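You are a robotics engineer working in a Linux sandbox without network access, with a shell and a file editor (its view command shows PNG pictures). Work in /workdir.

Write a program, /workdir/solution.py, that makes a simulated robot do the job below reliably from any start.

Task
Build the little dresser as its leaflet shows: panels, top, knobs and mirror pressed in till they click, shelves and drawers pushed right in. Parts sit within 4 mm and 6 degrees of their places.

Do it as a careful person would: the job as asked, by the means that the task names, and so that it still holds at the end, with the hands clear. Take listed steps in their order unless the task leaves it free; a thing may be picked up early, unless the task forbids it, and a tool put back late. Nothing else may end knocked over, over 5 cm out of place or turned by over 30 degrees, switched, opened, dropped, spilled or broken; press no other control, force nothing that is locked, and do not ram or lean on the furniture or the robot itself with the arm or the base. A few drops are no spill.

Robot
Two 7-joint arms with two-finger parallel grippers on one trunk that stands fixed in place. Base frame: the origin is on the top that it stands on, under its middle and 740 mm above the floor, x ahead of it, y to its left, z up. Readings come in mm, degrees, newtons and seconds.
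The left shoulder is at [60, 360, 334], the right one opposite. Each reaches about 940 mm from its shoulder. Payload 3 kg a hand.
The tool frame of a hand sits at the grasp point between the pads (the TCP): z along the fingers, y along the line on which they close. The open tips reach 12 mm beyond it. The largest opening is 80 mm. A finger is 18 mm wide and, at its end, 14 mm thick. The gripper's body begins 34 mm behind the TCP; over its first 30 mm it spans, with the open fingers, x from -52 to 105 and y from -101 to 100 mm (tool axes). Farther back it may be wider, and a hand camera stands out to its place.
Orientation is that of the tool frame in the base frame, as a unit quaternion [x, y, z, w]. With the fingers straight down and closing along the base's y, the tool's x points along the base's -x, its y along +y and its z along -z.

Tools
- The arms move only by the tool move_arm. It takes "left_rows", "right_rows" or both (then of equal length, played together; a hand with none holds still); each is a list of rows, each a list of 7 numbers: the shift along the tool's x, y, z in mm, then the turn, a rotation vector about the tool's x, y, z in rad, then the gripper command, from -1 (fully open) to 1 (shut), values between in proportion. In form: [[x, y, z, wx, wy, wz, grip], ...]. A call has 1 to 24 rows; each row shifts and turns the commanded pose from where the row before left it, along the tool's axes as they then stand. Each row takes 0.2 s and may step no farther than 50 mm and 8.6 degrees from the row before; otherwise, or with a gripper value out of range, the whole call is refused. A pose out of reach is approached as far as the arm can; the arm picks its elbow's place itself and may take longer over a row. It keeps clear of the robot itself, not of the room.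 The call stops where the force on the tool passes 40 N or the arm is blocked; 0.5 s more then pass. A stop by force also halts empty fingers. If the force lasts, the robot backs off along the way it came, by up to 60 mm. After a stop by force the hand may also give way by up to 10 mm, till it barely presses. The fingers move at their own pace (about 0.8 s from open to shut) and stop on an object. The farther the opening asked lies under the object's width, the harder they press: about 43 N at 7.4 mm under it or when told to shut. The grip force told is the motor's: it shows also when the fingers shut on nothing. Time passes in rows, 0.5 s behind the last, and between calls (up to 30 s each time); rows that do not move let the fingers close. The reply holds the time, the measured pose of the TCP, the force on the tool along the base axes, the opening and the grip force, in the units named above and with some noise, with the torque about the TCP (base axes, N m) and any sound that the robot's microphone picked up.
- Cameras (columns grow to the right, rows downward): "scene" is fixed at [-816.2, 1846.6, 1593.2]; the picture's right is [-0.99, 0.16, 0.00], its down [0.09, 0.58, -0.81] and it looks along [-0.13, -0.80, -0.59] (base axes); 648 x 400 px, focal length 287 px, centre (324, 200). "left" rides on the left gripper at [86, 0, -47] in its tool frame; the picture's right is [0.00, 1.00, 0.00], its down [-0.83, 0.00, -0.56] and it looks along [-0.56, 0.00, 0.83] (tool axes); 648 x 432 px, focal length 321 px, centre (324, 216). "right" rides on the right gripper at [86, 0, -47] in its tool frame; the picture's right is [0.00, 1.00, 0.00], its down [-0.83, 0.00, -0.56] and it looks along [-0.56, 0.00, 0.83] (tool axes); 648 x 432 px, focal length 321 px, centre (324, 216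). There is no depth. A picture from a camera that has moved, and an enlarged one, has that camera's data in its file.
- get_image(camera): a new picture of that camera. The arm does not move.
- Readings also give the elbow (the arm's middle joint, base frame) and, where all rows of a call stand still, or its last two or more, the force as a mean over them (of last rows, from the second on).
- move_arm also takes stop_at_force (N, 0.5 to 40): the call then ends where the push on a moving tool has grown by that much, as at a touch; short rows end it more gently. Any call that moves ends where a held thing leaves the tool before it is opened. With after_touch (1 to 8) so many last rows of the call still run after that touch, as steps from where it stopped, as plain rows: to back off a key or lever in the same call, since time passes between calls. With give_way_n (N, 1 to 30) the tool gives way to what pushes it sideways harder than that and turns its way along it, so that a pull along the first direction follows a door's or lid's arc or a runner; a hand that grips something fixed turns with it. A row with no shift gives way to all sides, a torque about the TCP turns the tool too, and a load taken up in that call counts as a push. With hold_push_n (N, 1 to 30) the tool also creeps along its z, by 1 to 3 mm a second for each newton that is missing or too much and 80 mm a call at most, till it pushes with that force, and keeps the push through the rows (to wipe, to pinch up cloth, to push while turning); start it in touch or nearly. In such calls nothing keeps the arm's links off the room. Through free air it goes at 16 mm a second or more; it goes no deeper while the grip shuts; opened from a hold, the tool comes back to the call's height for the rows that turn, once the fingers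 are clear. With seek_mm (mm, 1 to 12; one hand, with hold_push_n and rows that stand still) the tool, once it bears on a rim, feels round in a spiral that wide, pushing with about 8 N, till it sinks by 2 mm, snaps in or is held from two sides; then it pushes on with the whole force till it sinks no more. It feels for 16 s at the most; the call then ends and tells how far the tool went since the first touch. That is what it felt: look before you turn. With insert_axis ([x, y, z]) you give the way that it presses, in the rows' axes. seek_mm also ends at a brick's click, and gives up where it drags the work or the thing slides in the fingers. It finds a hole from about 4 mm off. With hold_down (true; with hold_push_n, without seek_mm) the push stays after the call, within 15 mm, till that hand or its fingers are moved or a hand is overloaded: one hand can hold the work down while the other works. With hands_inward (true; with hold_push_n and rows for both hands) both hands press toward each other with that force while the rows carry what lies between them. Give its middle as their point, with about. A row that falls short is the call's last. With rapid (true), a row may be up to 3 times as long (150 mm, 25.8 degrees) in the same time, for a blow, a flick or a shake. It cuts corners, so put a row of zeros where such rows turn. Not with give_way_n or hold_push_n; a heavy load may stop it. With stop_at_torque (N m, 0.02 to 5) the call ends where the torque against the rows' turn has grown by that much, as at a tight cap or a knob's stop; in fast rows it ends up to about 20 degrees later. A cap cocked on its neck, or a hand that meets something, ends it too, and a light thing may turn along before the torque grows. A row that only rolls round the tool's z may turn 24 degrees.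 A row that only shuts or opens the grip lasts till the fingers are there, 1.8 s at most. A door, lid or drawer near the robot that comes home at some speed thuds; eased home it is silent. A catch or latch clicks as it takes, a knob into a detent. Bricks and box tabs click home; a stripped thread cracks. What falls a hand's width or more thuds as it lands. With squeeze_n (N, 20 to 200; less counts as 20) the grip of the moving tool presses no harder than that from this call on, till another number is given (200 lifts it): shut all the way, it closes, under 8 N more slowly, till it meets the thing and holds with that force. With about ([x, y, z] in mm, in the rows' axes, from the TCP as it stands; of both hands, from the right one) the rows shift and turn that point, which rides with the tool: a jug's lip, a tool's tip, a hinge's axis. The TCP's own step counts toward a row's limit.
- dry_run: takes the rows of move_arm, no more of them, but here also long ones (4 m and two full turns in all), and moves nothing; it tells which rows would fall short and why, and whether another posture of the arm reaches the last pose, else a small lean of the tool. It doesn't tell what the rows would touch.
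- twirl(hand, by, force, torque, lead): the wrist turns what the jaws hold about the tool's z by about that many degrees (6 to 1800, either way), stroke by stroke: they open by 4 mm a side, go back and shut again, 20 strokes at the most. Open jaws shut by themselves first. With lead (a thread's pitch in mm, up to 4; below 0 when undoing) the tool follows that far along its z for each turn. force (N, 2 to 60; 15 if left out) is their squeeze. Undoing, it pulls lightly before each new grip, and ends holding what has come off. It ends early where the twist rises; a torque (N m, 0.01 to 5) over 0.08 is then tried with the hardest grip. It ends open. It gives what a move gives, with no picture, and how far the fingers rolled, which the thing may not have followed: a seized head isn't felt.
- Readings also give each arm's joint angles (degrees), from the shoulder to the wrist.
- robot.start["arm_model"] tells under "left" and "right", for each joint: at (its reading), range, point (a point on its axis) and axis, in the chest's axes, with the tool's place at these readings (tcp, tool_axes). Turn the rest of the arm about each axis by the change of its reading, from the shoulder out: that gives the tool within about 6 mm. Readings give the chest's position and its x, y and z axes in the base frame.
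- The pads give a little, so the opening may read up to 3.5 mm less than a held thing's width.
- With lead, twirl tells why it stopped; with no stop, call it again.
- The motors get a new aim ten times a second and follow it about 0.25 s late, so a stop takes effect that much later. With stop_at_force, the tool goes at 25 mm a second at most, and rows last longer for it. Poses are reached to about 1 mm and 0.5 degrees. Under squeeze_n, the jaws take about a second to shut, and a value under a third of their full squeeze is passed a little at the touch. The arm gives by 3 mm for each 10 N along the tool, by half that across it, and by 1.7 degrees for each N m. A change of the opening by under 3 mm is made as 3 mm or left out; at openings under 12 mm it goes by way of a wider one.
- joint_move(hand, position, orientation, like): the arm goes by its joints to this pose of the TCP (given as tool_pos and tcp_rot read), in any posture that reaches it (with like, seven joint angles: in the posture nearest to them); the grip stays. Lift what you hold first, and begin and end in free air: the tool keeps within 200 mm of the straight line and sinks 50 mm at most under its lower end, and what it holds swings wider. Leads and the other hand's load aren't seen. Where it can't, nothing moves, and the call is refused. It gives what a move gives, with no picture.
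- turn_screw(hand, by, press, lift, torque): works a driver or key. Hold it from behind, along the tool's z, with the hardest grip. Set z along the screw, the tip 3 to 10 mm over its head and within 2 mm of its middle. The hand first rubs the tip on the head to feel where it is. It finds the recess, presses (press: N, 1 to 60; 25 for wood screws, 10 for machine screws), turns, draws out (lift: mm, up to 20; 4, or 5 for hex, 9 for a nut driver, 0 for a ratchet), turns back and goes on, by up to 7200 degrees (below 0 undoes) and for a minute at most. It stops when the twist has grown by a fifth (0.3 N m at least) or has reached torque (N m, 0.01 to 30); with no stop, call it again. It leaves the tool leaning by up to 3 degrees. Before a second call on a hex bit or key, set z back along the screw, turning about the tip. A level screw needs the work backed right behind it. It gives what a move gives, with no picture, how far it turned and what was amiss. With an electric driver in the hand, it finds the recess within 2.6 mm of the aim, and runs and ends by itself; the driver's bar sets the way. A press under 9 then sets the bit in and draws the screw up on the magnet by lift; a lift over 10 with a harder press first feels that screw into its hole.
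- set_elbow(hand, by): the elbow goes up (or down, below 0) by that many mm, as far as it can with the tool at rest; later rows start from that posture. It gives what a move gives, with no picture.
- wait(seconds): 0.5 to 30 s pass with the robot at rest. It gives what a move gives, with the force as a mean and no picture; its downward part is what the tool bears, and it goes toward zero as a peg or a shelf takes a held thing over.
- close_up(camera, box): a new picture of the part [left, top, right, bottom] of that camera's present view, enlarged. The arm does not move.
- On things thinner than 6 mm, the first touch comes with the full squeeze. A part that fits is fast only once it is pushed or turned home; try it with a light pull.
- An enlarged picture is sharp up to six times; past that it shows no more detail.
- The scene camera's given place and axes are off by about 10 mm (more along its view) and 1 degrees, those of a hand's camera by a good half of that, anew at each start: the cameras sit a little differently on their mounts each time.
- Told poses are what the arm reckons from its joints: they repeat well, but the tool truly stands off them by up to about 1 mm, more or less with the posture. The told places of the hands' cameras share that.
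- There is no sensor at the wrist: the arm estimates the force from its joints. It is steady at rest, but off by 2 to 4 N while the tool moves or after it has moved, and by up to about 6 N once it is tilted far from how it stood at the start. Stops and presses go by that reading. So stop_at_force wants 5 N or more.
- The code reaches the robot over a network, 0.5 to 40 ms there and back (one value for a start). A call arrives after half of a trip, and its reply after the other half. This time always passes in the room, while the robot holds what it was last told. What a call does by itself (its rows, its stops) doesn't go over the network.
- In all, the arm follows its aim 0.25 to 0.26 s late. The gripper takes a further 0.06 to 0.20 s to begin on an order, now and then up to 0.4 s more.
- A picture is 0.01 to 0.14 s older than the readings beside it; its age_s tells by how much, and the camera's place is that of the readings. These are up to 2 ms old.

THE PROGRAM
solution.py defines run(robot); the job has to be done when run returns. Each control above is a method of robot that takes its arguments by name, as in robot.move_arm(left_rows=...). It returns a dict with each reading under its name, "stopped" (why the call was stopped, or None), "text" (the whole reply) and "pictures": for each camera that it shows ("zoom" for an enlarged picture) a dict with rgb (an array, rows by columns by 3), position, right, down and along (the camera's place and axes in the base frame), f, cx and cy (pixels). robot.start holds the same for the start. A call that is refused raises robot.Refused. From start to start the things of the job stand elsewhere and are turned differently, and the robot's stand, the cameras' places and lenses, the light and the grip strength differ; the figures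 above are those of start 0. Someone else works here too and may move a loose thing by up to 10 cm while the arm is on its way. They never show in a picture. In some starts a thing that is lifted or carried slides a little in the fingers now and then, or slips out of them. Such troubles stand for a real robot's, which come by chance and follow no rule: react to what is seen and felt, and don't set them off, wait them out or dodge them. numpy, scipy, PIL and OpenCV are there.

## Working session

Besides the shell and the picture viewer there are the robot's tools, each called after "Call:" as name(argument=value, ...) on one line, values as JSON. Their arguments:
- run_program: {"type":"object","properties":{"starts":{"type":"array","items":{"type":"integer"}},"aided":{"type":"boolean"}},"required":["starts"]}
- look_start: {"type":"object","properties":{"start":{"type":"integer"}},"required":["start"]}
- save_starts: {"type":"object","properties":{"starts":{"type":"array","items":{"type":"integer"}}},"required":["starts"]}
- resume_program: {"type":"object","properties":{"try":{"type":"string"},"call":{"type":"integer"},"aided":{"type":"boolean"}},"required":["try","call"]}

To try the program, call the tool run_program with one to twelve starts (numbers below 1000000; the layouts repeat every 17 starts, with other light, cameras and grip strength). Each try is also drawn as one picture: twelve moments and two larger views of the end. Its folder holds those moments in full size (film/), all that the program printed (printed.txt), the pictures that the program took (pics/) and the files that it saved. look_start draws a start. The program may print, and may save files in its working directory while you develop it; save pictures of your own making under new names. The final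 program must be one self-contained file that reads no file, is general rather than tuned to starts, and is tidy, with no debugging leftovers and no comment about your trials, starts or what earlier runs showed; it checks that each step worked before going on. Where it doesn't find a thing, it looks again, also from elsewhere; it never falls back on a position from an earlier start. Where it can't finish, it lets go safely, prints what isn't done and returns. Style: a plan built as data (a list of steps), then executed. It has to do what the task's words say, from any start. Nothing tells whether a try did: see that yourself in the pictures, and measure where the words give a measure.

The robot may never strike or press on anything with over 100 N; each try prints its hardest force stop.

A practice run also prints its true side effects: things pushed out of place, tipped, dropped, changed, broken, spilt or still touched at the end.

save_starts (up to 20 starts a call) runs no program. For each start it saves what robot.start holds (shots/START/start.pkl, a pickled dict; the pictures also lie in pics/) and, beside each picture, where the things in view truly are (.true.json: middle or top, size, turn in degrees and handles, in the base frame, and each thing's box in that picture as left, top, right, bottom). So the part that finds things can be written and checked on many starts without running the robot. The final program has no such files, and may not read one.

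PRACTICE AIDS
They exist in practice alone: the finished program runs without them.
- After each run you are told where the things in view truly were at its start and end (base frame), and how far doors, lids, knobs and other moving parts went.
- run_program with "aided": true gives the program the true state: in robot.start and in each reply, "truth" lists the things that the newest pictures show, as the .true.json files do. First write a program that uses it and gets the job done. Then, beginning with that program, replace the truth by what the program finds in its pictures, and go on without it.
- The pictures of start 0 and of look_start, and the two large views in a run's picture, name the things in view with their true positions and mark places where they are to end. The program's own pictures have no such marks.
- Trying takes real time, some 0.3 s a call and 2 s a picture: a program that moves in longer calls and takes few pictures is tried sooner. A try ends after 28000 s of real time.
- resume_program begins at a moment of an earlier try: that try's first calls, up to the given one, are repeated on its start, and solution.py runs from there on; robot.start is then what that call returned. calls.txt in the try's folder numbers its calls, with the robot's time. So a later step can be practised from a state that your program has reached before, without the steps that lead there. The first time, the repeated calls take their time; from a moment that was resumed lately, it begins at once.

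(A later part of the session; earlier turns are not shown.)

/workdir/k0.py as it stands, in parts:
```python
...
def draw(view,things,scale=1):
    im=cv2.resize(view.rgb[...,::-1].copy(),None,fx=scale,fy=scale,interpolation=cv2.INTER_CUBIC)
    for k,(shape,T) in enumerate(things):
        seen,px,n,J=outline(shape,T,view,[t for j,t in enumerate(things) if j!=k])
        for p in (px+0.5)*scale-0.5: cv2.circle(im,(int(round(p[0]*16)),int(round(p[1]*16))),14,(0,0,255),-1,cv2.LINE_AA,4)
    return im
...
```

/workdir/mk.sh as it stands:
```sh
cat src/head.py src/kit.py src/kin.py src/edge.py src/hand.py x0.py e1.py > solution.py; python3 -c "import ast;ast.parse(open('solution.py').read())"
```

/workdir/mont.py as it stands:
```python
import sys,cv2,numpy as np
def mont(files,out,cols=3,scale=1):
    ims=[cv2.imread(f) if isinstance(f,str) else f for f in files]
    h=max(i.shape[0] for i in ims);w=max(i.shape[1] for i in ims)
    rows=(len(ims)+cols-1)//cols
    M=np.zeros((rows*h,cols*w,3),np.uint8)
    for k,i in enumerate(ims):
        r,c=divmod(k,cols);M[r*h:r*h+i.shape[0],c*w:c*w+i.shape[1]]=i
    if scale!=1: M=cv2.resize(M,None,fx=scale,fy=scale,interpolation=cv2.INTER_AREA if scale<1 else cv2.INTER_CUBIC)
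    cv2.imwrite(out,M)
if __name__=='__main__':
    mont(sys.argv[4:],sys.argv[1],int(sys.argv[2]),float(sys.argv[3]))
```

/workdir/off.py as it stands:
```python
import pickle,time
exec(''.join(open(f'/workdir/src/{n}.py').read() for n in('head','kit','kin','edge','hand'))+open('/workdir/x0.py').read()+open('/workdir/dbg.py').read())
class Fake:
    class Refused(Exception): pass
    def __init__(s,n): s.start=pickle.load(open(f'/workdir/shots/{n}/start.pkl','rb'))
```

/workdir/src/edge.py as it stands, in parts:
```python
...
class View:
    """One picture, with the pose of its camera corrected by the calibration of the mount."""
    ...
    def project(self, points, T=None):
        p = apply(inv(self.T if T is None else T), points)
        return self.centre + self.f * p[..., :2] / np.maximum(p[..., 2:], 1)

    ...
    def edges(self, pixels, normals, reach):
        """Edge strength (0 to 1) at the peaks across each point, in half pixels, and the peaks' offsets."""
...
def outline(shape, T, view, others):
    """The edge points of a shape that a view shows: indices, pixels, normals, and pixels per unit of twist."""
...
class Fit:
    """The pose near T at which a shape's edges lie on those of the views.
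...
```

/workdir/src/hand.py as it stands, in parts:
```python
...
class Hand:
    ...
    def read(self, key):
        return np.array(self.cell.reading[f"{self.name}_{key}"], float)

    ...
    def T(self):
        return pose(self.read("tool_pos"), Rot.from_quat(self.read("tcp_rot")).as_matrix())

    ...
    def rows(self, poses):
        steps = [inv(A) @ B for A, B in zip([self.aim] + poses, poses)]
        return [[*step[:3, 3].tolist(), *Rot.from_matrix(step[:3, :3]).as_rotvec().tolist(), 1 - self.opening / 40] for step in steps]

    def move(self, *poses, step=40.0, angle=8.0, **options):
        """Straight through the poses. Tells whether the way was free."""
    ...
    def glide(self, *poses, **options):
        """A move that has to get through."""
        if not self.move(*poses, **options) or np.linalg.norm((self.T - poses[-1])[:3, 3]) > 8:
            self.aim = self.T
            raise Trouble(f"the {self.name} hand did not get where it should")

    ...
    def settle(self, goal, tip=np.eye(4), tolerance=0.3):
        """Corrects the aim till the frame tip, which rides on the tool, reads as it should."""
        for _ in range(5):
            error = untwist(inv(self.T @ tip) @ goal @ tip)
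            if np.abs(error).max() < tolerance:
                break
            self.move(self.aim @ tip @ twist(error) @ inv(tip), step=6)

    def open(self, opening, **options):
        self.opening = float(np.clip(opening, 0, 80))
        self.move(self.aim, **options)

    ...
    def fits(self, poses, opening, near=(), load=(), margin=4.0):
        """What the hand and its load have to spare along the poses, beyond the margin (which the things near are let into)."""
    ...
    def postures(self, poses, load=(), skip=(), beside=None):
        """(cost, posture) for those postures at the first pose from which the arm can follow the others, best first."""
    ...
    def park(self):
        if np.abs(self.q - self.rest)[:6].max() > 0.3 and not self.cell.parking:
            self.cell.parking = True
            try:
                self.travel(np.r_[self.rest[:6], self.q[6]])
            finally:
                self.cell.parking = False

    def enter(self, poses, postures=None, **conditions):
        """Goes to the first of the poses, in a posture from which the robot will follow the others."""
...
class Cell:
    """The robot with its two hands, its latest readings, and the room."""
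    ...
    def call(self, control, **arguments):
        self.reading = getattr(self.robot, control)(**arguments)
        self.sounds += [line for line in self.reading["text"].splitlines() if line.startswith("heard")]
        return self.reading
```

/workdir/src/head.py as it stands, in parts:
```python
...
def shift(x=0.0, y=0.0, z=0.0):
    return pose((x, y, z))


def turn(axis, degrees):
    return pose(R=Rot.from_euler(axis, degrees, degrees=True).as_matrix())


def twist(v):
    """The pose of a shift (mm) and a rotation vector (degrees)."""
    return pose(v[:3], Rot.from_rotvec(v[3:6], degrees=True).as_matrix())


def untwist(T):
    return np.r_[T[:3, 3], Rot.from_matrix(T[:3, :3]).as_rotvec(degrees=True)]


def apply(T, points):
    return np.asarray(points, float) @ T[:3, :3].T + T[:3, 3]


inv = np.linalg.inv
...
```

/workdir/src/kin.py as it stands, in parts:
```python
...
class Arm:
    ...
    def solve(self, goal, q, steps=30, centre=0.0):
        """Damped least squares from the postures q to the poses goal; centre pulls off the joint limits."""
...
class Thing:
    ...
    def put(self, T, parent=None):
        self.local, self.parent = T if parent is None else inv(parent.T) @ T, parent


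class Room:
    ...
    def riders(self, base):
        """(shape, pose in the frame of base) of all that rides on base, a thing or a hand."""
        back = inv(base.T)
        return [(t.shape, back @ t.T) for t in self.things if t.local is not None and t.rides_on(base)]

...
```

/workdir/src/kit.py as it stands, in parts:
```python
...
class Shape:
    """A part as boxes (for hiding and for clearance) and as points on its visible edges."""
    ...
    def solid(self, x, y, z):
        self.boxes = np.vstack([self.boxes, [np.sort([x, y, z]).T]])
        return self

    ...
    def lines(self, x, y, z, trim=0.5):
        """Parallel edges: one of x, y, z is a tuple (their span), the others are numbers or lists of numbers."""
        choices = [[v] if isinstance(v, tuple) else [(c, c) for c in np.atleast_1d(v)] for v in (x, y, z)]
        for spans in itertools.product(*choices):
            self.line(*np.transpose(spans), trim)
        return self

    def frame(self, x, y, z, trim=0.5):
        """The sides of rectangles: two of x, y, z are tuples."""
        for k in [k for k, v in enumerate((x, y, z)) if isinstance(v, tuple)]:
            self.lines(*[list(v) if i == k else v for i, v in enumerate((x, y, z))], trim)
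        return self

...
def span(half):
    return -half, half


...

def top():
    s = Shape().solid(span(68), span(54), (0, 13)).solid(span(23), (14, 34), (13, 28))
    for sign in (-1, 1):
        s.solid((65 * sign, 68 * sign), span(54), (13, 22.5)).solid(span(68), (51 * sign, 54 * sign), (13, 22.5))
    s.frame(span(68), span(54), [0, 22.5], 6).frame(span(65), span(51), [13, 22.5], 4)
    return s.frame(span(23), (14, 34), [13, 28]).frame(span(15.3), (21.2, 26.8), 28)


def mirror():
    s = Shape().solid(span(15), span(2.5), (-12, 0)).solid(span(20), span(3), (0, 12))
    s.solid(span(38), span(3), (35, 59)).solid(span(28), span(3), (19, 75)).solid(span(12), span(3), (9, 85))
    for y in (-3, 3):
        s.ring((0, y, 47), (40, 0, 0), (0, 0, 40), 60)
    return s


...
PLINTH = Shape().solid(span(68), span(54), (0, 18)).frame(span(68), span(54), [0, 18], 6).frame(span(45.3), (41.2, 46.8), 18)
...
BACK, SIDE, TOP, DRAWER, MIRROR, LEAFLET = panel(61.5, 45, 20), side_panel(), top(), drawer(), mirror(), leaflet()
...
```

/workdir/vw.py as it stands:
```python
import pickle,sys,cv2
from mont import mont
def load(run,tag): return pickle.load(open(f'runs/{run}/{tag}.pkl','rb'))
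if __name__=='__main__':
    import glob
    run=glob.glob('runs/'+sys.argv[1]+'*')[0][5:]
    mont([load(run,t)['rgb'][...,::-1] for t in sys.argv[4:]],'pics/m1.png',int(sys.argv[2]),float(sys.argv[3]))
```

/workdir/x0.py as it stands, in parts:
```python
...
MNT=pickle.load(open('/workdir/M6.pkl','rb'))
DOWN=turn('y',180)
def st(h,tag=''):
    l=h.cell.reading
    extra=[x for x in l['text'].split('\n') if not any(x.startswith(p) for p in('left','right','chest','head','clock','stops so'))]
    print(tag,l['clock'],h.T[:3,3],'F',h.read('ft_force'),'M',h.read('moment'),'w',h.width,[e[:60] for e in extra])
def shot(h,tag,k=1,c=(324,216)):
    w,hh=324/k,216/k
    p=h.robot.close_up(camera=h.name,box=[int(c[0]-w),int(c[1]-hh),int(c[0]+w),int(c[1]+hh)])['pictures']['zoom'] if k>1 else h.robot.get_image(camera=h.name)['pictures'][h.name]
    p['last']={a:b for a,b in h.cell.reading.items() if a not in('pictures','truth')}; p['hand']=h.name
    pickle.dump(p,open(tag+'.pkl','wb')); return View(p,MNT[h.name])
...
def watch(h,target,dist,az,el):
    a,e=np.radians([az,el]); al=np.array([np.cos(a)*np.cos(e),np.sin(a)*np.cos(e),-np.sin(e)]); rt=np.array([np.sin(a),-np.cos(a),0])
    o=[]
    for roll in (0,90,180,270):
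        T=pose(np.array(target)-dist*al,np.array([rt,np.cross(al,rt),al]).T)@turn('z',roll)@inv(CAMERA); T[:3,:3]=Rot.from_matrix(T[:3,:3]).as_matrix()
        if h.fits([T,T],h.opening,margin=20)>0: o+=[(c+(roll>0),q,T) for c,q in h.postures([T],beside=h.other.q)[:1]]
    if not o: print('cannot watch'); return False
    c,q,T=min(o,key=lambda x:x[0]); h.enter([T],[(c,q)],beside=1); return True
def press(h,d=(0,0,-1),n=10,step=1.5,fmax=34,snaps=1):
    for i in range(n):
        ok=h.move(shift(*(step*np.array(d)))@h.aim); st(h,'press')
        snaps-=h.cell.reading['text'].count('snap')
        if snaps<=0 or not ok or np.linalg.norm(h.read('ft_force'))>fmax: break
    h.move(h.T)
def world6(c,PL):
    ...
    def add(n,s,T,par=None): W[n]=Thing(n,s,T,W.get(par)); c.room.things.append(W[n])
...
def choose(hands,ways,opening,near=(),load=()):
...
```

View /workdir/pics/m1.png

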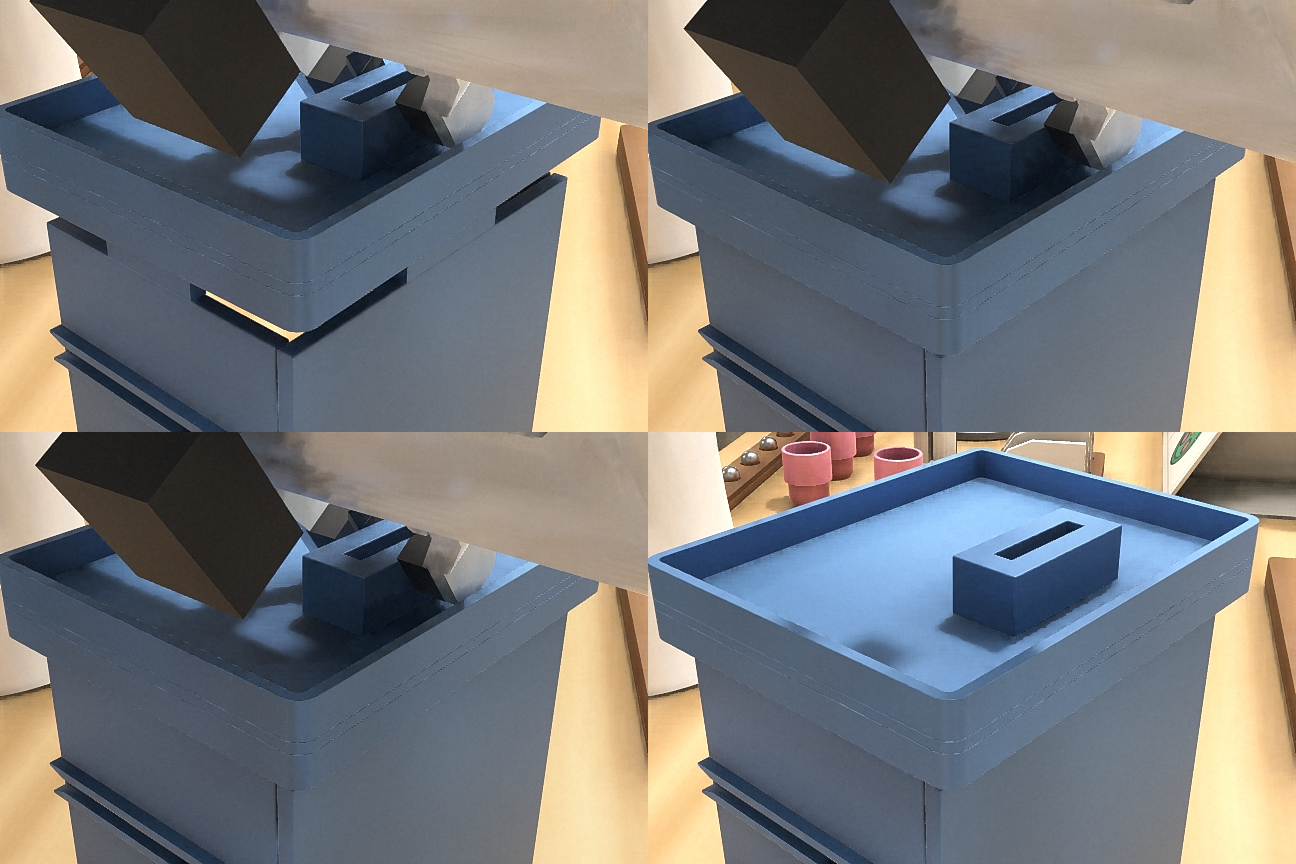

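```bash
cd /workdir; cat > t2.py <<'EOF'
exec(open('off.py').read())
from vw import *
PL=shift(295.4,139.3)@turn('z',-121)
C=Shape().add(PLINTH,np.eye(4)).add(BACK,shift(0,44,18)).add(SIDE,shift(-59,-3,18)@turn('z',90)).add(SIDE,shift(59,-3,18)@turn('z',90))
ims=[]
for tag,z in(('T2',154),('T3',148.5)):
    v=View(load('015_start6',tag),MNT['right'])
    TT=PL@shift(z=z)
    fc=Fit(C,PL,[v],[2,2,1,.2,.2,.5],[(TOP,TT)]); ft=Fit(TOP,fc.T@shift(z=z),[v],[2,2,1,.3,.3,.5],[(C,PL)])
    print(untwist(inv(PL)@fc.T),fc.score,fc.doubt,untwist(inv(fc.T)@ft.T),ft.score,ft.doubt)
    ims.append(draw(v,[(C,fc.T),(TOP,ft.T)],1.4))
mont(ims,'pics/m1.png',2)
EOF
python3 t2.py; grep -n . runs/015_start6/calls.txt | sed -n 128,152p | tr '\n' ';'
```

```text
[-1.15  0.26  0.25 -0.01 -0.25 -0.12] 0.7438026098945985 [0.31 0.26 0.22 0.09 0.09 0.07] [  3.92   2.37 154.54   0.15   0.33   0.87] 0.3871955425715286 [0.47 0.36 0.23 0.11 0.14 0.19]
[-1.48 -0.1  -0.12 -0.11 -0.14 -0.14] 0.6735886345007785 [0.33 0.28 0.31 0.12 0.12 0.09] [  1.72   1.07 148.51  -0.14   0.49   0.75] 0.40585229244653626 [0.35 0.33 0.22 0.1  0.13 0.16]
128:128 160.4 s move_arm;129:129 161.1 s move_arm;130:130 161.8 s move_arm;131:131 162.5 s move_arm;132:132 163.2 s move_arm;133:133 164.5 s move_arm;134:134 165.4 s move_arm;135:135 166.8 s move_arm;136:136 166.8 s get_image;137:137 168.9 s joint_move;138:138 170.2 s joint_move;139:139 171.6 s joint_move;140:140 172.6 s joint_move;141:141 174.3 s joint_move;142:142 175.8 s joint_move;143:143 177.4 s joint_move;144:144 178.1 s move_arm;145:145 178.1 s dry_run;146:146 178.8 s move_arm;147:147 179.5 s move_arm;148:148 180.2 s move_arm;149:149 180.9 s move_arm;150:150 181.6 s move_arm;151:151 182.3 s move_arm;152:152 184.8 s joint_move;
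```

View /workdir/pics/m1.png

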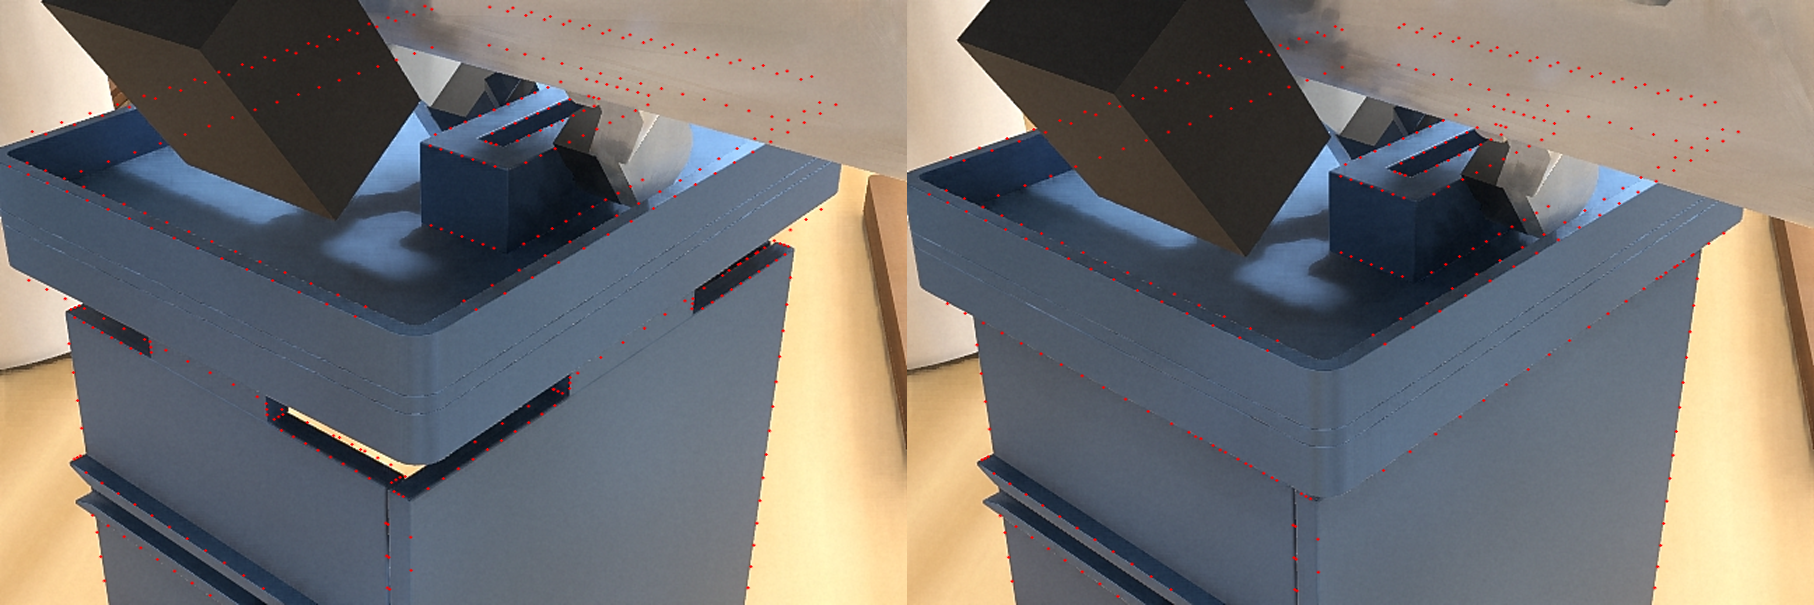

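```bash
cd /workdir; cat > e1.py <<'EOF'
def run(robot):
    c=Cell(robot); L,Rr=c.hands; L.opening=0
    PL=shift(295.4,139.3)@turn('z',-121); W=world6(c,PL); top=W['top']
    g=shift(0,24,29)@turn('y',35)@DOWN
    top.put(L.T@inv(g),L)
    for a in (0,30,-30,60,-60,90,-90,120,150,180):
        TT=shift(400,150,520)@turn('z',a)@turn('x',0)@turn('y',0)
        TT=shift(400,150,450)@turn('z',a)@turn('y',70)
        n=-TT[:3,2]
        if n[1]<-0.5 and L.postures([TT@g]):
            L.enter([TT@g]); print(a); break
    az=np.degrees(np.arctan2(-n[1],-n[0]))
    for k,(da,el) in enumerate(((0,0),(25,5),(-25,5),(0,25))):
        if watch(Rr,TT[:3,3],260,az+da,el): shot(Rr,f'U{k}',2)
    shot(L,'U9'); print(TT); pickle.dump(TT,open('TT.pkl','wb'))
EOF
sh mk.sh
```

```text
(no output)
```

Call:
resume_program(try="015_start6", call=136)

```text
start 6: the program ran to its end; ended at 191 s after 21 calls; force stops 0; side effects: dr top is still touched; picture: runs/016_start6/film.png
truly, at the start (base frame, mm): dresser plinth middle [295.0, 139.0, 9.0], turned -120.0 degrees; slide-in shelf middle [495.0, 375.0, 49.0], turned -1.0 degrees; slide-in shelf middle [494.0, 334.0, 49.0], turned -1.0 degrees; little drawer middle [250.0, -19.0, 19.0], turned 177.0 degrees; little drawer middle [425.0, -14.0, 19.0], turned -180.0 degrees; little drawer middle [256.0, -163.0, 19.0], turned 174.0 degrees; back panel middle [497.0, 498.0, 80.0], turned -1.0 degrees; side panel middle [497.0, 457.0, 80.0], turned -91.0 degrees; side panel middle [496.0, 416.0, 80.0], turned -91.0 degrees; dresser top middle [265.0, 412.0, 14.0], turned 26.0 degrees; round mirror middle [494.0, 293.0, 57.0], turned -1.0 degrees; dresser leaflet middle [626.0, 31.0, 133.0], turned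 -90.0 degrees; dish divider middle [265.0, 595.0, 35.0], turned -180.0 degrees; dish divider middle [265.0, 635.0, 35.0], turned -180.0 degrees; panel block middle [495.0, 396.0, 10.0], turned -91.0 degrees; dish divider middle [265.0, 675.0, 35.0], turned -180.0 degrees
truly, at the end (base frame, mm): dresser plinth middle [295.0, 140.0, 9.0], turned -121.0 degrees; slide-in shelf middle [495.0, 375.0, 49.0], turned -1.0 degrees; slide-in shelf middle [494.0, 334.0, 49.0], turned -1.0 degrees; little drawer middle [250.0, -19.0, 19.0], turned 177.0 degrees; little drawer middle [425.0, -14.0, 19.0], turned -180.0 degrees; little drawer middle [256.0, -163.0, 19.0], turned 174.0 degrees; back panel middle [333.0, 117.0, 79.0], turned 59.0 degrees; side panel middle [262.0, 91.0, 79.0], turned -121.0 degrees; side panel middle [323.0, 192.0, 79.0], turned -122.0 degrees; dresser top middle [406.0, 161.0, 455.0], turned 60.0 degrees; round mirror middle [494.0, 293.0, 57.0], turned -1.0 degrees
60
[[  0.17  -0.87   0.47 400.  ]
 [  0.3    0.5    0.81 150.  ]
 [ -0.94   0.     0.34 450.  ]
 [  0.     0.     0.     1.  ]]
```

```bash
cd /workdir; ls runs/016_start6; python3 vw.py 016 2 1 U0 U1 U2 U3
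```

```text
TT.pkl
U0.pkl
U1.pkl
U2.pkl
U3.pkl
U9.pkl
calls.txt
film
film.png
pics
printed.txt
solution.py
```

View /workdir/pics/m1.png

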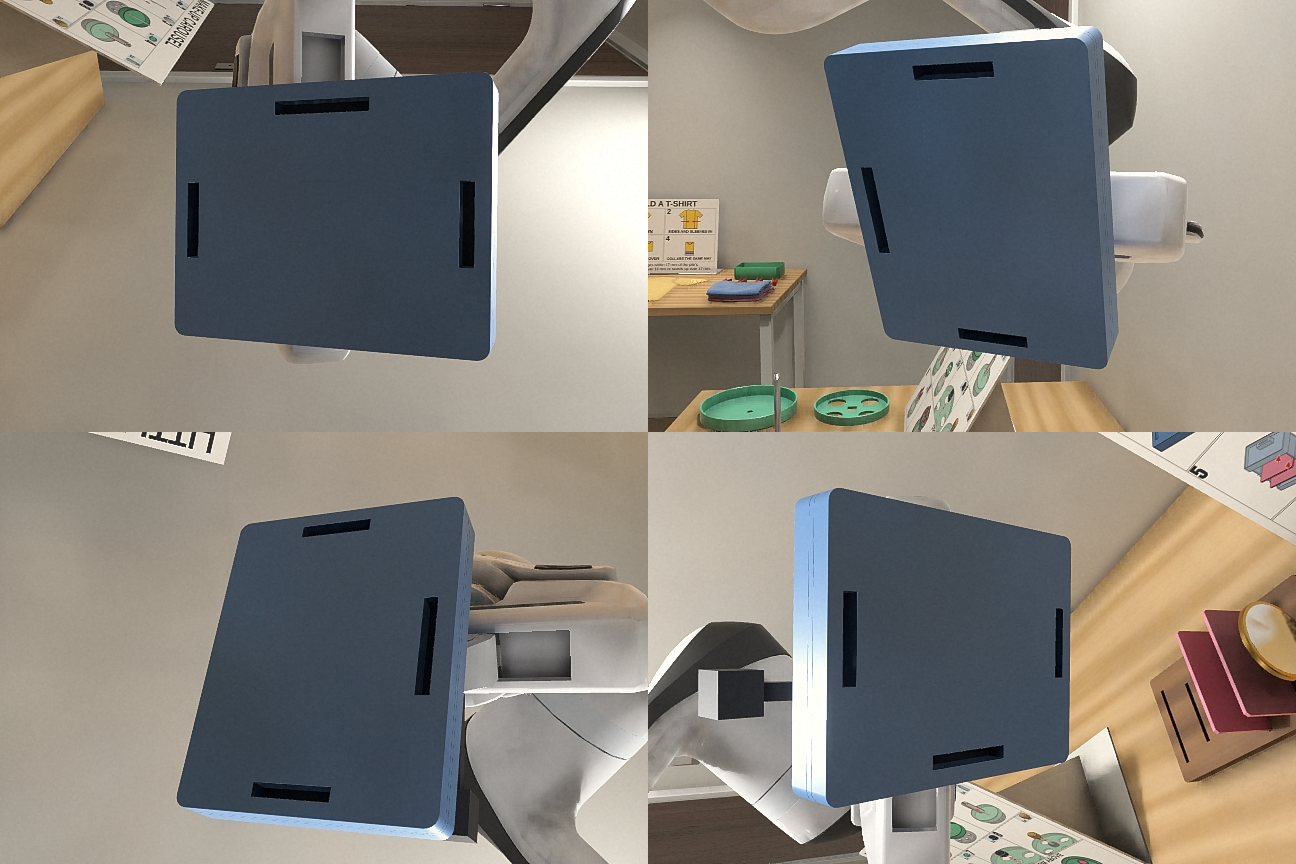

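```bash
cd /workdir; cat >> dbg.py <<'EOF'
def tune(build,par,groups,spread=(1.5,1.5,1.5,.7,.7,.7),rounds=4,sig=2.0):
    """groups: list of (T, views, others). returns tuned parameters and poses"""
    names=list(par); x0=np.array([par[k] for k in names],float); x=x0.copy(); Ts=[g[0] for g in groups]
    for r in range(rounds):
        S=build(**dict(zip(names,x))); n=len(S.points)
        D=[]
        for i in range(len(x)):
            for e in (1e-3,-1e-3):
                P=build(**dict(zip(names,x+e*np.eye(len(x))[i]))).points
                if len(P)==n: D.append((P-S.points)/e); break
        D=np.array(D); rows=[]
        for gi,(g,T) in enumerate(zip(groups,Ts)):
            for v in g[1]:
                seen,px,nr,J=outline(S,T,v,g[2]); s,at=v.edges(px,nr,7); w=(4,2.5,1.5,1,1,1)[r]
                m=s*np.exp(-.5*(at/w/1.5)**2); k=np.arange(len(seen)),m.argmax(1)
                Jp=np.array([((v.project(apply(T,S.points[seen]+0.01*d[seen]))-px)*nr).sum(1)*100 for d in D]).T
                Jg=np.zeros((len(seen),6*len(groups))); Jg[:,6*gi:6*gi+6]=J*np.array(spread)
                rows.append(np.c_[Jp*sig,Jg,at[k],m[k]])
        A=np.vstack(rows); J,gap,m=A[:,:-2],A[:,-2],A[:,-1]; st_=np.zeros(J.shape[1])
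        for _ in range(5):
            ww=m/(1+((gap-J@st_)/w)**2); H=J.T@(J*ww[:,None])+np.eye(J.shape[1]); st_=np.linalg.solve(H,J.T@(ww*gap))
        x=x+sig*st_[:len(x)]; Ts=[T@twist(st_[len(x)+6*i:len(x)+6*i+6]*np.array(spread)) for i,T in enumerate(Ts)]
    sd=sig*np.sqrt(np.diag(inv(H)))[:len(x)]
    print(' '.join(f'{k}={a:.2f}±{b:.2f}' for k,a,b in zip(names,x,sd)),'score',round(m.mean(),2))
    return build(**dict(zip(names,x))),Ts
EOF
cat > t2.py <<'EOF'
exec(open('off.py').read())
from vw import *
TT=pickle.load(open('runs/016_start6/TT.pkl','rb'))
def b(rim=22.5,floor=13,boss=28,bx=23,by0=14,by1=34,ix=65,iy=51,sx0=56.2,sx1=61.8,sy0=-19.3,sy1=13.3,kx=20.3,ky0=41.2,ky1=46.8,mx=15.3,my0=21.2,my1=26.8,hy=54):
    s = Shape().solid(span(68), span(hy), (0, floor)).solid(span(bx), (by0, by1), (floor, boss))
    for sign in (-1, 1):
        s.solid((ix * sign, 68 * sign), span(hy), (floor, rim)).solid(span(68), (iy * sign, hy * sign), (floor, rim))
        s.frame((sign*sx0,sign*sx1),(sy0,sy1),0)
    s.frame(span(kx),(ky0,ky1),0)
    s.frame(span(68), span(hy), [0, rim], 6).frame(span(ix), span(iy), [floor, rim], 4).lines([-bx,bx],[by0,by1],(floor,boss))
    return s.frame(span(bx), (by0, by1), [floor, boss]).frame(span(mx), (my0, my1), boss)
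import inspect
par={k:p.default for k,p in inspect.signature(b).parameters.items()}
G=[]
for tag in('U0','U1','U2','U3'):
    v=View(load('016_start6',tag),MNT['right']); f=Fit(b(),TT,[v],[2,2,2,1,1,1]); print(untwist(inv(TT)@f.T),f.score); G.append((f.T,[v],[]))
PL=shift(295.4,139.3)@turn('z',-121)
for run,tag,h,T in(('015_start6','T5','right',PL@shift(0,2,148)),('015_start6','T0','left',shift(265,412.3)@turn('z',25.5)),('016_start6','U9','left',TT)):
    v=View(load(run,tag),MNT[h]); f=Fit(b(),T,[v],[2,2,1,.5,.5,1]); print(untwist(inv(T)@f.T),f.score); G.append((f.T,[v],[]))
S,Ts=tune(b,par,G,rounds=6)
for T,g in zip(Ts,G): print(untwist(inv(g[0])@T))
mont([draw(g[1][0],[(S,T)],1.4) for T,g in list(zip(Ts,G))[3:]],'pics/m1.png',2)
EOF
python3 t2.py
```

```text
[-0.23 -1.05  0.53  0.09 -0.12  0.33] 0.9586883669099486
[-0.34 -0.97  0.69 -0.17 -0.3   0.42] 0.9645179808941525
[ 0.06 -1.03  0.63  0.33 -0.28  0.21] 0.9622406055002728
[ 0.33 -1.3   0.51  0.23 -0.52  0.14] 0.9609020929187289
[ 0.62  0.56  0.23 -0.26 -0.05  0.5 ] 0.666511324989925
[-0.31 -0.12  0.78 -0.11 -0.25 -0.45] 0.8211927090922234
[-0.7   0.79  0.08 -0.11 -0.51 -0.61] 0.8236335357165457
rim=21.92±0.10 floor=12.01±0.11 boss=27.82±0.13 bx=22.89±0.07 by0=14.14±0.11 by1=33.78±0.10 ix=64.99±0.07 iy=50.96±0.07 sx0=56.32±0.06 sx1=61.79±0.06 sy0=-19.29±0.10 sy1=13.18±0.10 kx=20.35±0.10 ky0=41.24±0.09 ky1=46.78±0.09 mx=15.37±0.13 my0=21.04±0.13 my1=26.76±0.12 hy=53.93±0.06 score 0.92
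[-0.03 -0.01 -0.19  0.01 -0.16  0.01]
[-0.1  -0.21 -0.36  0.05 -0.22  0.06]
[-0.07  0.15 -0.24 -0.01 -0.16 -0.05]
[-0.31 -0.01 -0.3   0.02 -0.11 -0.02]
[ 0.05  0.15  0.63 -0.08  0.01  0.02]
[ 0.04 -0.05  0.72 -0.37 -0.3   0.04]
[ 0.07  0.05  0.84 -0.14 -0.37  0.08]
```

View /workdir/pics/m1.png

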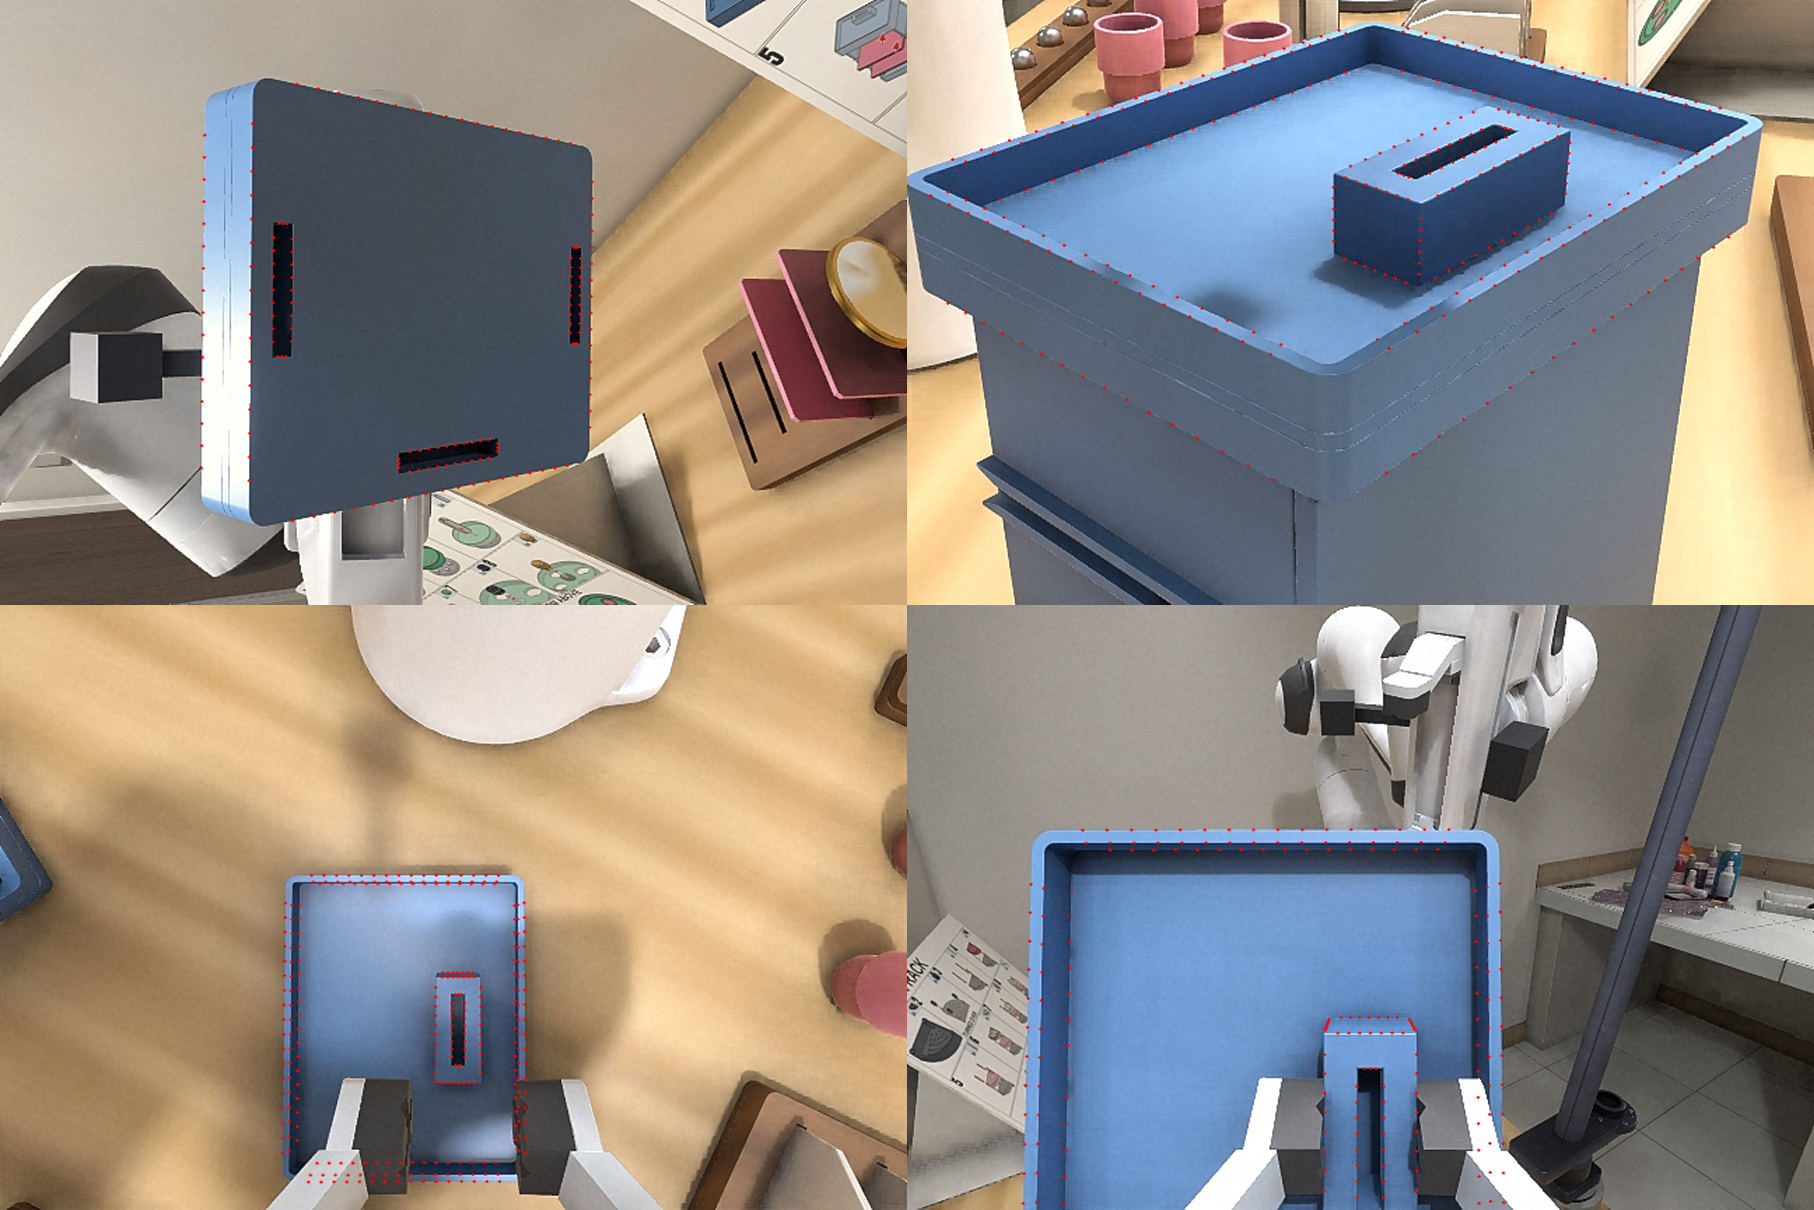

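```bash
cd /workdir; python3 - <<'EOF'
s=open('src/kit.py').read()
a=s.index('def top():'); b=s.index('def mirror')
s=s[:a]+'''def top():
    s = Shape().solid(span(68), span(54), (0, 12)).solid(span(23), (14, 34), (12, 28))
    for sign in (-1, 1):
        s.solid((65 * sign, 68 * sign), span(54), (12, 22)).solid(span(68), (51 * sign, 54 * sign), (12, 22))
    s.frame(span(68), span(54), [0, 22], 6).frame(span(65), span(51), [12, 22], 4).lines([-23, 23], [14, 34], (12, 28))
    return s.frame(span(23), (14, 34), [12, 28]).frame(span(15.3), (21.2, 26.8), 28)


'''+s[b:]
open('src/kit.py','w').write(s)
EOF
sed -n 152,172p runs/015_start6/calls.txt | tr '\n' ';'
cat > e1.py <<'EOF'
def run(robot):
    c=Cell(robot); L,Rr=c.hands; L.opening=0; h=L
    PL=shift(295.4,139.3)@turn('z',-121); W=world6(c,PL); top=W['top']
    top.put(PL@shift(0,0,148),L); st(h)
    r=c.call('move_arm',left_rows=h.rows([h.aim]*2),hold_push_n=12,seek_mm=4,insert_axis=(h.T[:3,:3].T@[0,0,-1]).tolist()); h.aim=h.T
    print(r['text'][-600:]); st(h); print(untwist(inv(PL@shift(0,0,140))@top.T))
    press(h,n=14,snaps=3); print(untwist(inv(PL@shift(0,0,140))@top.T)); shot(Rr,'T4',3)
    h.open(23); h.glide(shift(z=80)@h.aim); shot(Rr,'T5',3); print(c.sounds)
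EOF
sh mk.sh; grep -n close_up runs/015_start6/calls.txt
```

```text
152 184.8 s joint_move;153 186.5 s joint_move;154 188.2 s joint_move;155 188.9 s move_arm;156 188.9 s close_up;157 190.6 s move_arm;158 190.6 s close_up;159 191.3 s move_arm;160 192.0 s move_arm;161 192.7 s move_arm;162 193.4 s move_arm;163 194.1 s move_arm;164 194.8 s move_arm;165 195.5 s move_arm;166 196.2 s move_arm;167 196.2 s close_up;168 197.4 s move_arm;169 198.3 s move_arm;170 198.3 s close_up;3:3 2.7 s close_up
5:5 4.9 s close_up
7:7 7.6 s close_up
9:9 13.3 s close_up
11:11 16.6 s close_up
13:13 18.0 s close_up
15:15 19.6 s close_up
17:17 25.7 s close_up
20:20 34.1 s close_up
22:22 36.1 s close_up
24:24 38.7 s close_up
26:26 43.4 s close_up
28:28 48.1 s close_up
30:30 52.7 s close_up
156:156 188.9 s close_up
158:158 190.6 s close_up
167:167 196.2 s close_up
170:170 198.3 s close_up
```

Call:
resume_program(try="015_start6", call=157)

```text
start 6: the program ran to its end; ended at 206 s after 15 calls; force stops 1, the hardest at 42 N; side effects: none; picture: runs/017_start6/film.png
truly, at the start (base frame, mm): dresser plinth middle [295.0, 139.0, 9.0], turned -120.0 degrees; slide-in shelf middle [495.0, 375.0, 49.0], turned -1.0 degrees; slide-in shelf middle [494.0, 334.0, 49.0], turned -1.0 degrees; little drawer middle [250.0, -19.0, 19.0], turned 177.0 degrees; little drawer middle [425.0, -14.0, 19.0], turned -180.0 degrees; little drawer middle [256.0, -163.0, 19.0], turned 174.0 degrees; back panel middle [497.0, 498.0, 80.0], turned -1.0 degrees; side panel middle [497.0, 457.0, 80.0], turned -91.0 degrees; side panel middle [496.0, 416.0, 80.0], turned -91.0 degrees; dresser top middle [265.0, 412.0, 14.0], turned 26.0 degrees; round mirror middle [494.0, 293.0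, 57.0], turned -1.0 degrees; dresser leaflet middle [626.0, 31.0, 133.0], turned -90.0 degrees; dish divider middle [265.0, 595.0, 35.0], turned -180.0 degrees; dish divider middle [265.0, 635.0, 35.0], turned -180.0 degrees; panel block middle [495.0, 396.0, 10.0], turned -91.0 degrees; dish divider middle [265.0, 675.0, 35.0], turned -180.0 degrees
truly, at the end (base frame, mm): dresser plinth middle [297.0, 138.0, 9.0], turned -121.0 degrees; slide-in shelf middle [495.0, 375.0, 49.0], turned -1.0 degrees; slide-in shelf middle [494.0, 334.0, 49.0], turned -1.0 degrees; little drawer middle [250.0, -19.0, 19.0], turned 177.0 degrees; little drawer middle [425.0, -14.0, 19.0], turned -180.0 degrees; little drawer middle [256.0, -163.0, 19.0], turned 174.0 degrees; back panel middle [334.0, 116.0, 79.0], turned 59.0 degrees; side panel middle [264.0, 89.0, 79.0], turned -121.0 degrees; side panel middle [324.0, 191.0, 79.0], turned -121.0 degrees; dresser top middle [297.0, 138.0, 154.0], turned -121.0 degrees; round mirror middle [494.0, 293.0, 57.0], turned -1.0 degrees; dresser leaflet middle [626.0, 31.0, 133.0], turned -90.0 degrees; pink corner tray middle [292.0, -340.0, 15.0], turned -90.0 degrees; white corner tray middle [469.0, -340.0, 15.0], turned -90.0 degrees; panel block middle [495.0, 396.0, 10.0], turned -91.0 degrees
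 190.6 [315.3 125.5 177.6] F [-1.   0.3  1.7] M [-0.35 -0.03  0.13] w 19.6 ['stopped in row 6 (left hand): the force on the tool changed ']
2, -3.0]
right_mean force: [1.23, -3.19, -2.96]
right_moment: [0.25, 0.32, 0.08]
right_grip_width: 80.1
right_grip_force: 0.1
right_joint angles: [6.1, 15.9, 11.8, 155.0, 97.7, 91.6, 9.1]
right_elbow: [221.1, -326.0, 616.0]
left joints allow a turn about the tool's z of: [170.0, -160.0]
the left tool went since the first touch: [0.8, 2.1, -6.8]
chest position: [-0.0, -0.2, 334.0]
chest axes: [[1.0, 0.0, 0.0], [0.0, 1.0, 0.0], [0.0, 0.0, 1.0]]
head pan, tilt: [10.4, 60.8]
stopped in row 2 (left hand): it sank and bears again, or is held from two sides; the commanded pose is now the measured one
 196.3 [316.  127.5 170.7] F [-1.2  0.3  1.8] M [-0.2  -0.08  0.01] w 19.6 ['the left tool went since the first touch: [0.8, 2.1, -6.8]', 'stopped in row 2 (left hand): it sank and bears again, or is']
[-2.33 -0.42  1.1  -0.01  0.05 -0.54]
press 197.0 [316.1 127.4 170.6] F [-1.4  0.9  3.2] M [-0.19 -0.1   0.  ] w 19.6 []
press 197.7 [316.2 127.1 170.5] F [-1.9  2.7  9.8] M [-0.17 -0.06 -0.01] w 19.6 []
press 198.4 [316.3 126.9 170.5] F [-2.9  3.9 12.8] M [-0.18  0.02 -0.07] w 19.6 []
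press 199.1 [316.4 126.6 170.3] F [-3.1  4.9 15.9] M [-0.23  0.13 -0.05] w 19.6 []
press 199.8 [316.4 126.9 169.4] F [-3.3  6.4 20.6] M [-0.29  0.27 -0.06] w 19.6 ['heard: snap']
press 200.5 [316.4 126.8 169.4] F [-3.5  7.3 23.8] M [-0.28  0.31 -0.06] w 19.6 []
press 201.2 [316.5 126.5 169.4] F [-4.   9.3 30.7] M [-0.35  0.35 -0.04] w 19.6 []
press 201.9 [316.5 126.4 169.4] F [-3.6  8.1 32.7] M [-0.31  0.35 -0.02] w 19.6 []
press 202.9 [317.  126.  169.8] F [-0.6 -0.1  4. ] M [-0.33  0.04 -0.17] w 19.6 ['stopped in row 1 (left hand): the force on the tool passed i']
[-1.7   1.13  0.16  0.1   0.24 -0.57]
['heard: snap']
```

```bash
cd /workdir
cat >> x0.py <<'EOF'
def tipped(a): return shift(y=54)@turn('x',-a)@shift(y=-54)
def carcass(W):
    S=Shape()
    for s,T in W['c'].room.riders(W['plinth']): S.add(s,T)
    return S
EOF
cat > e1.py <<'EOF'
def run(robot):
    c=Cell(robot); L,Rr=c.hands; L.opening=23
    PL=shift(296.8,138.2)@turn('z',-121); W=world6(c,PL); W['c']=c; top=W['top']; pl=W['plinth']; top.put(PL@shift(z=140),pl)
    Rr.park()
    g=shift(0,24,140+28)@turn('z',90)@turn('y',-40)@DOWN
    w=[shift(z=90)@PL@g,PL@g]
    i,h,p=choose(c.hands,[w],62,[pl])
    best=[]; load=[(s,inv(g)@T) for s,T in c.room.riders(pl)]; t0=time.time()
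    for x in (250,300,350):
        for y in (150,200,250):
            for a in range(0,360,30):
                S=shift(x,y)@turn('z',a); ww=[shift(z=60)@S@g]+[S@tipped(t)@g for t in range(0,91,10)]
                if h.fits(ww,46,[pl],load,10)>0:
                    q=h.postures(ww,load,[pl]); d=Rr.postures([S@tipped(90)@shift(0,-120,70)@turn('x',50)@turn('z',90)@turn('x',0)@DOWN],skip=[pl])
                    if q: best.append((round(q[0][0],2),x,y,a,ww,q)); print(best[-1][:4],len(d),end=';')
    print(time.time()-t0)
    h.enter(w,p); h.open(62)
    f=Fit(carcass(W),PL,[shot(h,'C0')],[2,2,.5,0,0,1]); print(untwist(inv(PL)@f.T),f.score); pl.put(f.T)
    G=pl.T@g; h.glide(shift(z=25)@G); h.settle(shift(z=20)@G); h.move(shift(z=-20)@h.aim,stop_at_force=8); st(h,'down'); h.open(0); st(h,'shut'); pl.put(pl.T,h)
    h.glide(shift(z=15)@h.aim,step=4); st(h,'lifted');  h.glide(shift(z=60)@h.aim); st(h,'lifted'); shot(h,'C1')
    _,x,y,a,ww,q=min(best,key=lambda b:b[0]); print('site',x,y,a)
    h.enter(ww); h.glide(shift(z=10)@ww[1]); h.move(ww[1],stop_at_force=8); st(h,'set')
    for k in (3,5,7,9): h.move(*ww[k-1:k+1],step=12,angle=4); st(h,'tip')
    h.move(ww[10],step=6,angle=2); st(h,'lying'); shot(h,'C2'); h.open(62); st(h,'open'); h.glide(h.aim@shift(z=-60)); shot(h,'C3'); print(c.sounds)
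EOF
sh mk.sh
```

```text
(no output)
```

Call:
resume_program(try="017_start6", call=172)

```text
start 6: the program crashed; ended at 229 s after 21 calls; force stops 1, the hardest at 42 N; side effects: dr top is still touched; picture: runs/018_start6/film.png
truly, at the start (base frame, mm): dresser plinth middle [295.0, 139.0, 9.0], turned -120.0 degrees; slide-in shelf middle [495.0, 375.0, 49.0], turned -1.0 degrees; slide-in shelf middle [494.0, 334.0, 49.0], turned -1.0 degrees; little drawer middle [250.0, -19.0, 19.0], turned 177.0 degrees; little drawer middle [425.0, -14.0, 19.0], turned -180.0 degrees; little drawer middle [256.0, -163.0, 19.0], turned 174.0 degrees; back panel middle [497.0, 498.0, 80.0], turned -1.0 degrees; side panel middle [497.0, 457.0, 80.0], turned -91.0 degrees; side panel middle [496.0, 416.0, 80.0], turned -91.0 degrees; dresser top middle [265.0, 412.0, 14.0], turned 26.0 degrees; round mirror middle [494.0, 293.0, 57.0], turned -1.0 degrees; dresser leaflet middle [626.0, 31.0, 133.0], turned -90.0 degrees; dish divider middle [265.0, 595.0, 35.0], turned -180.0 degrees; dish divider middle [265.0, 635.0, 35.0], turned -180.0 degrees; panel block middle [495.0, 396.0, 10.0], turned -91.0 degrees; dish divider middle [265.0, 675.0, 35.0], turned -180.0 degrees
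truly, at the end (base frame, mm): dresser plinth middle [298.0, 140.0, 83.0], turned -121.0 degrees; little drawer middle [250.0, -19.0, 19.0], turned 177.0 degrees; little drawer middle [425.0, -14.0, 19.0], turned -180.0 degrees; little drawer middle [256.0, -163.0, 19.0], turned 174.0 degrees; back panel middle [335.0, 117.0, 153.0], turned 59.0 degrees; side panel middle [265.0, 91.0, 153.0], turned -121.0 degrees; side panel middle [326.0, 192.0, 153.0], turned -122.0 degrees; dresser top middle [298.0, 140.0, 228.0], turned -121.0 degrees; dresser leaflet middle [626.0, 31.0, 133.0], turned -90.0 degrees; knob block middle [421.0, -137.0, 9.0], turned -126.0 degrees; panel block middle [495.0, 396.0, 10.0], turned -91.0 degrees
way 0 left 1.5 1 5.01
way 0 right 1.5 0 
1.4793734550476074
[-2.48 -1.09 -0.66  0.    0.   -0.89] 0.7933299878608785
down 225.5 [316.6 128.  167.2] F [-1.7  0.   2. ] M [-0.17  0.09  0.32] w 61.6 []
shut 227.1 [316.2 128.  167.6] F [-3.3 -1.5  0.5] M [-0.14  0.14  0.2 ] w 45.8 []
lifted 228.4 [316.6 127.9 182. ] F [-2.   0.1 -6.6] M [-0.21 -0.28  0.21] w 45.8 []
lifted 229.3 [317.4 128.3 241.6] F [-1.8 -1.1 -5.2] M [-0.14 -0.17  0.25] w 45.8 []
Traceback (most recent call last):
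  File "solution.py", line 783, in run
    _,x,y,a,ww,q=min(best,key=lambda b:b[0]); print('site',x,y,a)
                 ~~~^^^^^^^^^^^^^^^^^^^^^^^^
ValueError: min() iterable argument is empty
```

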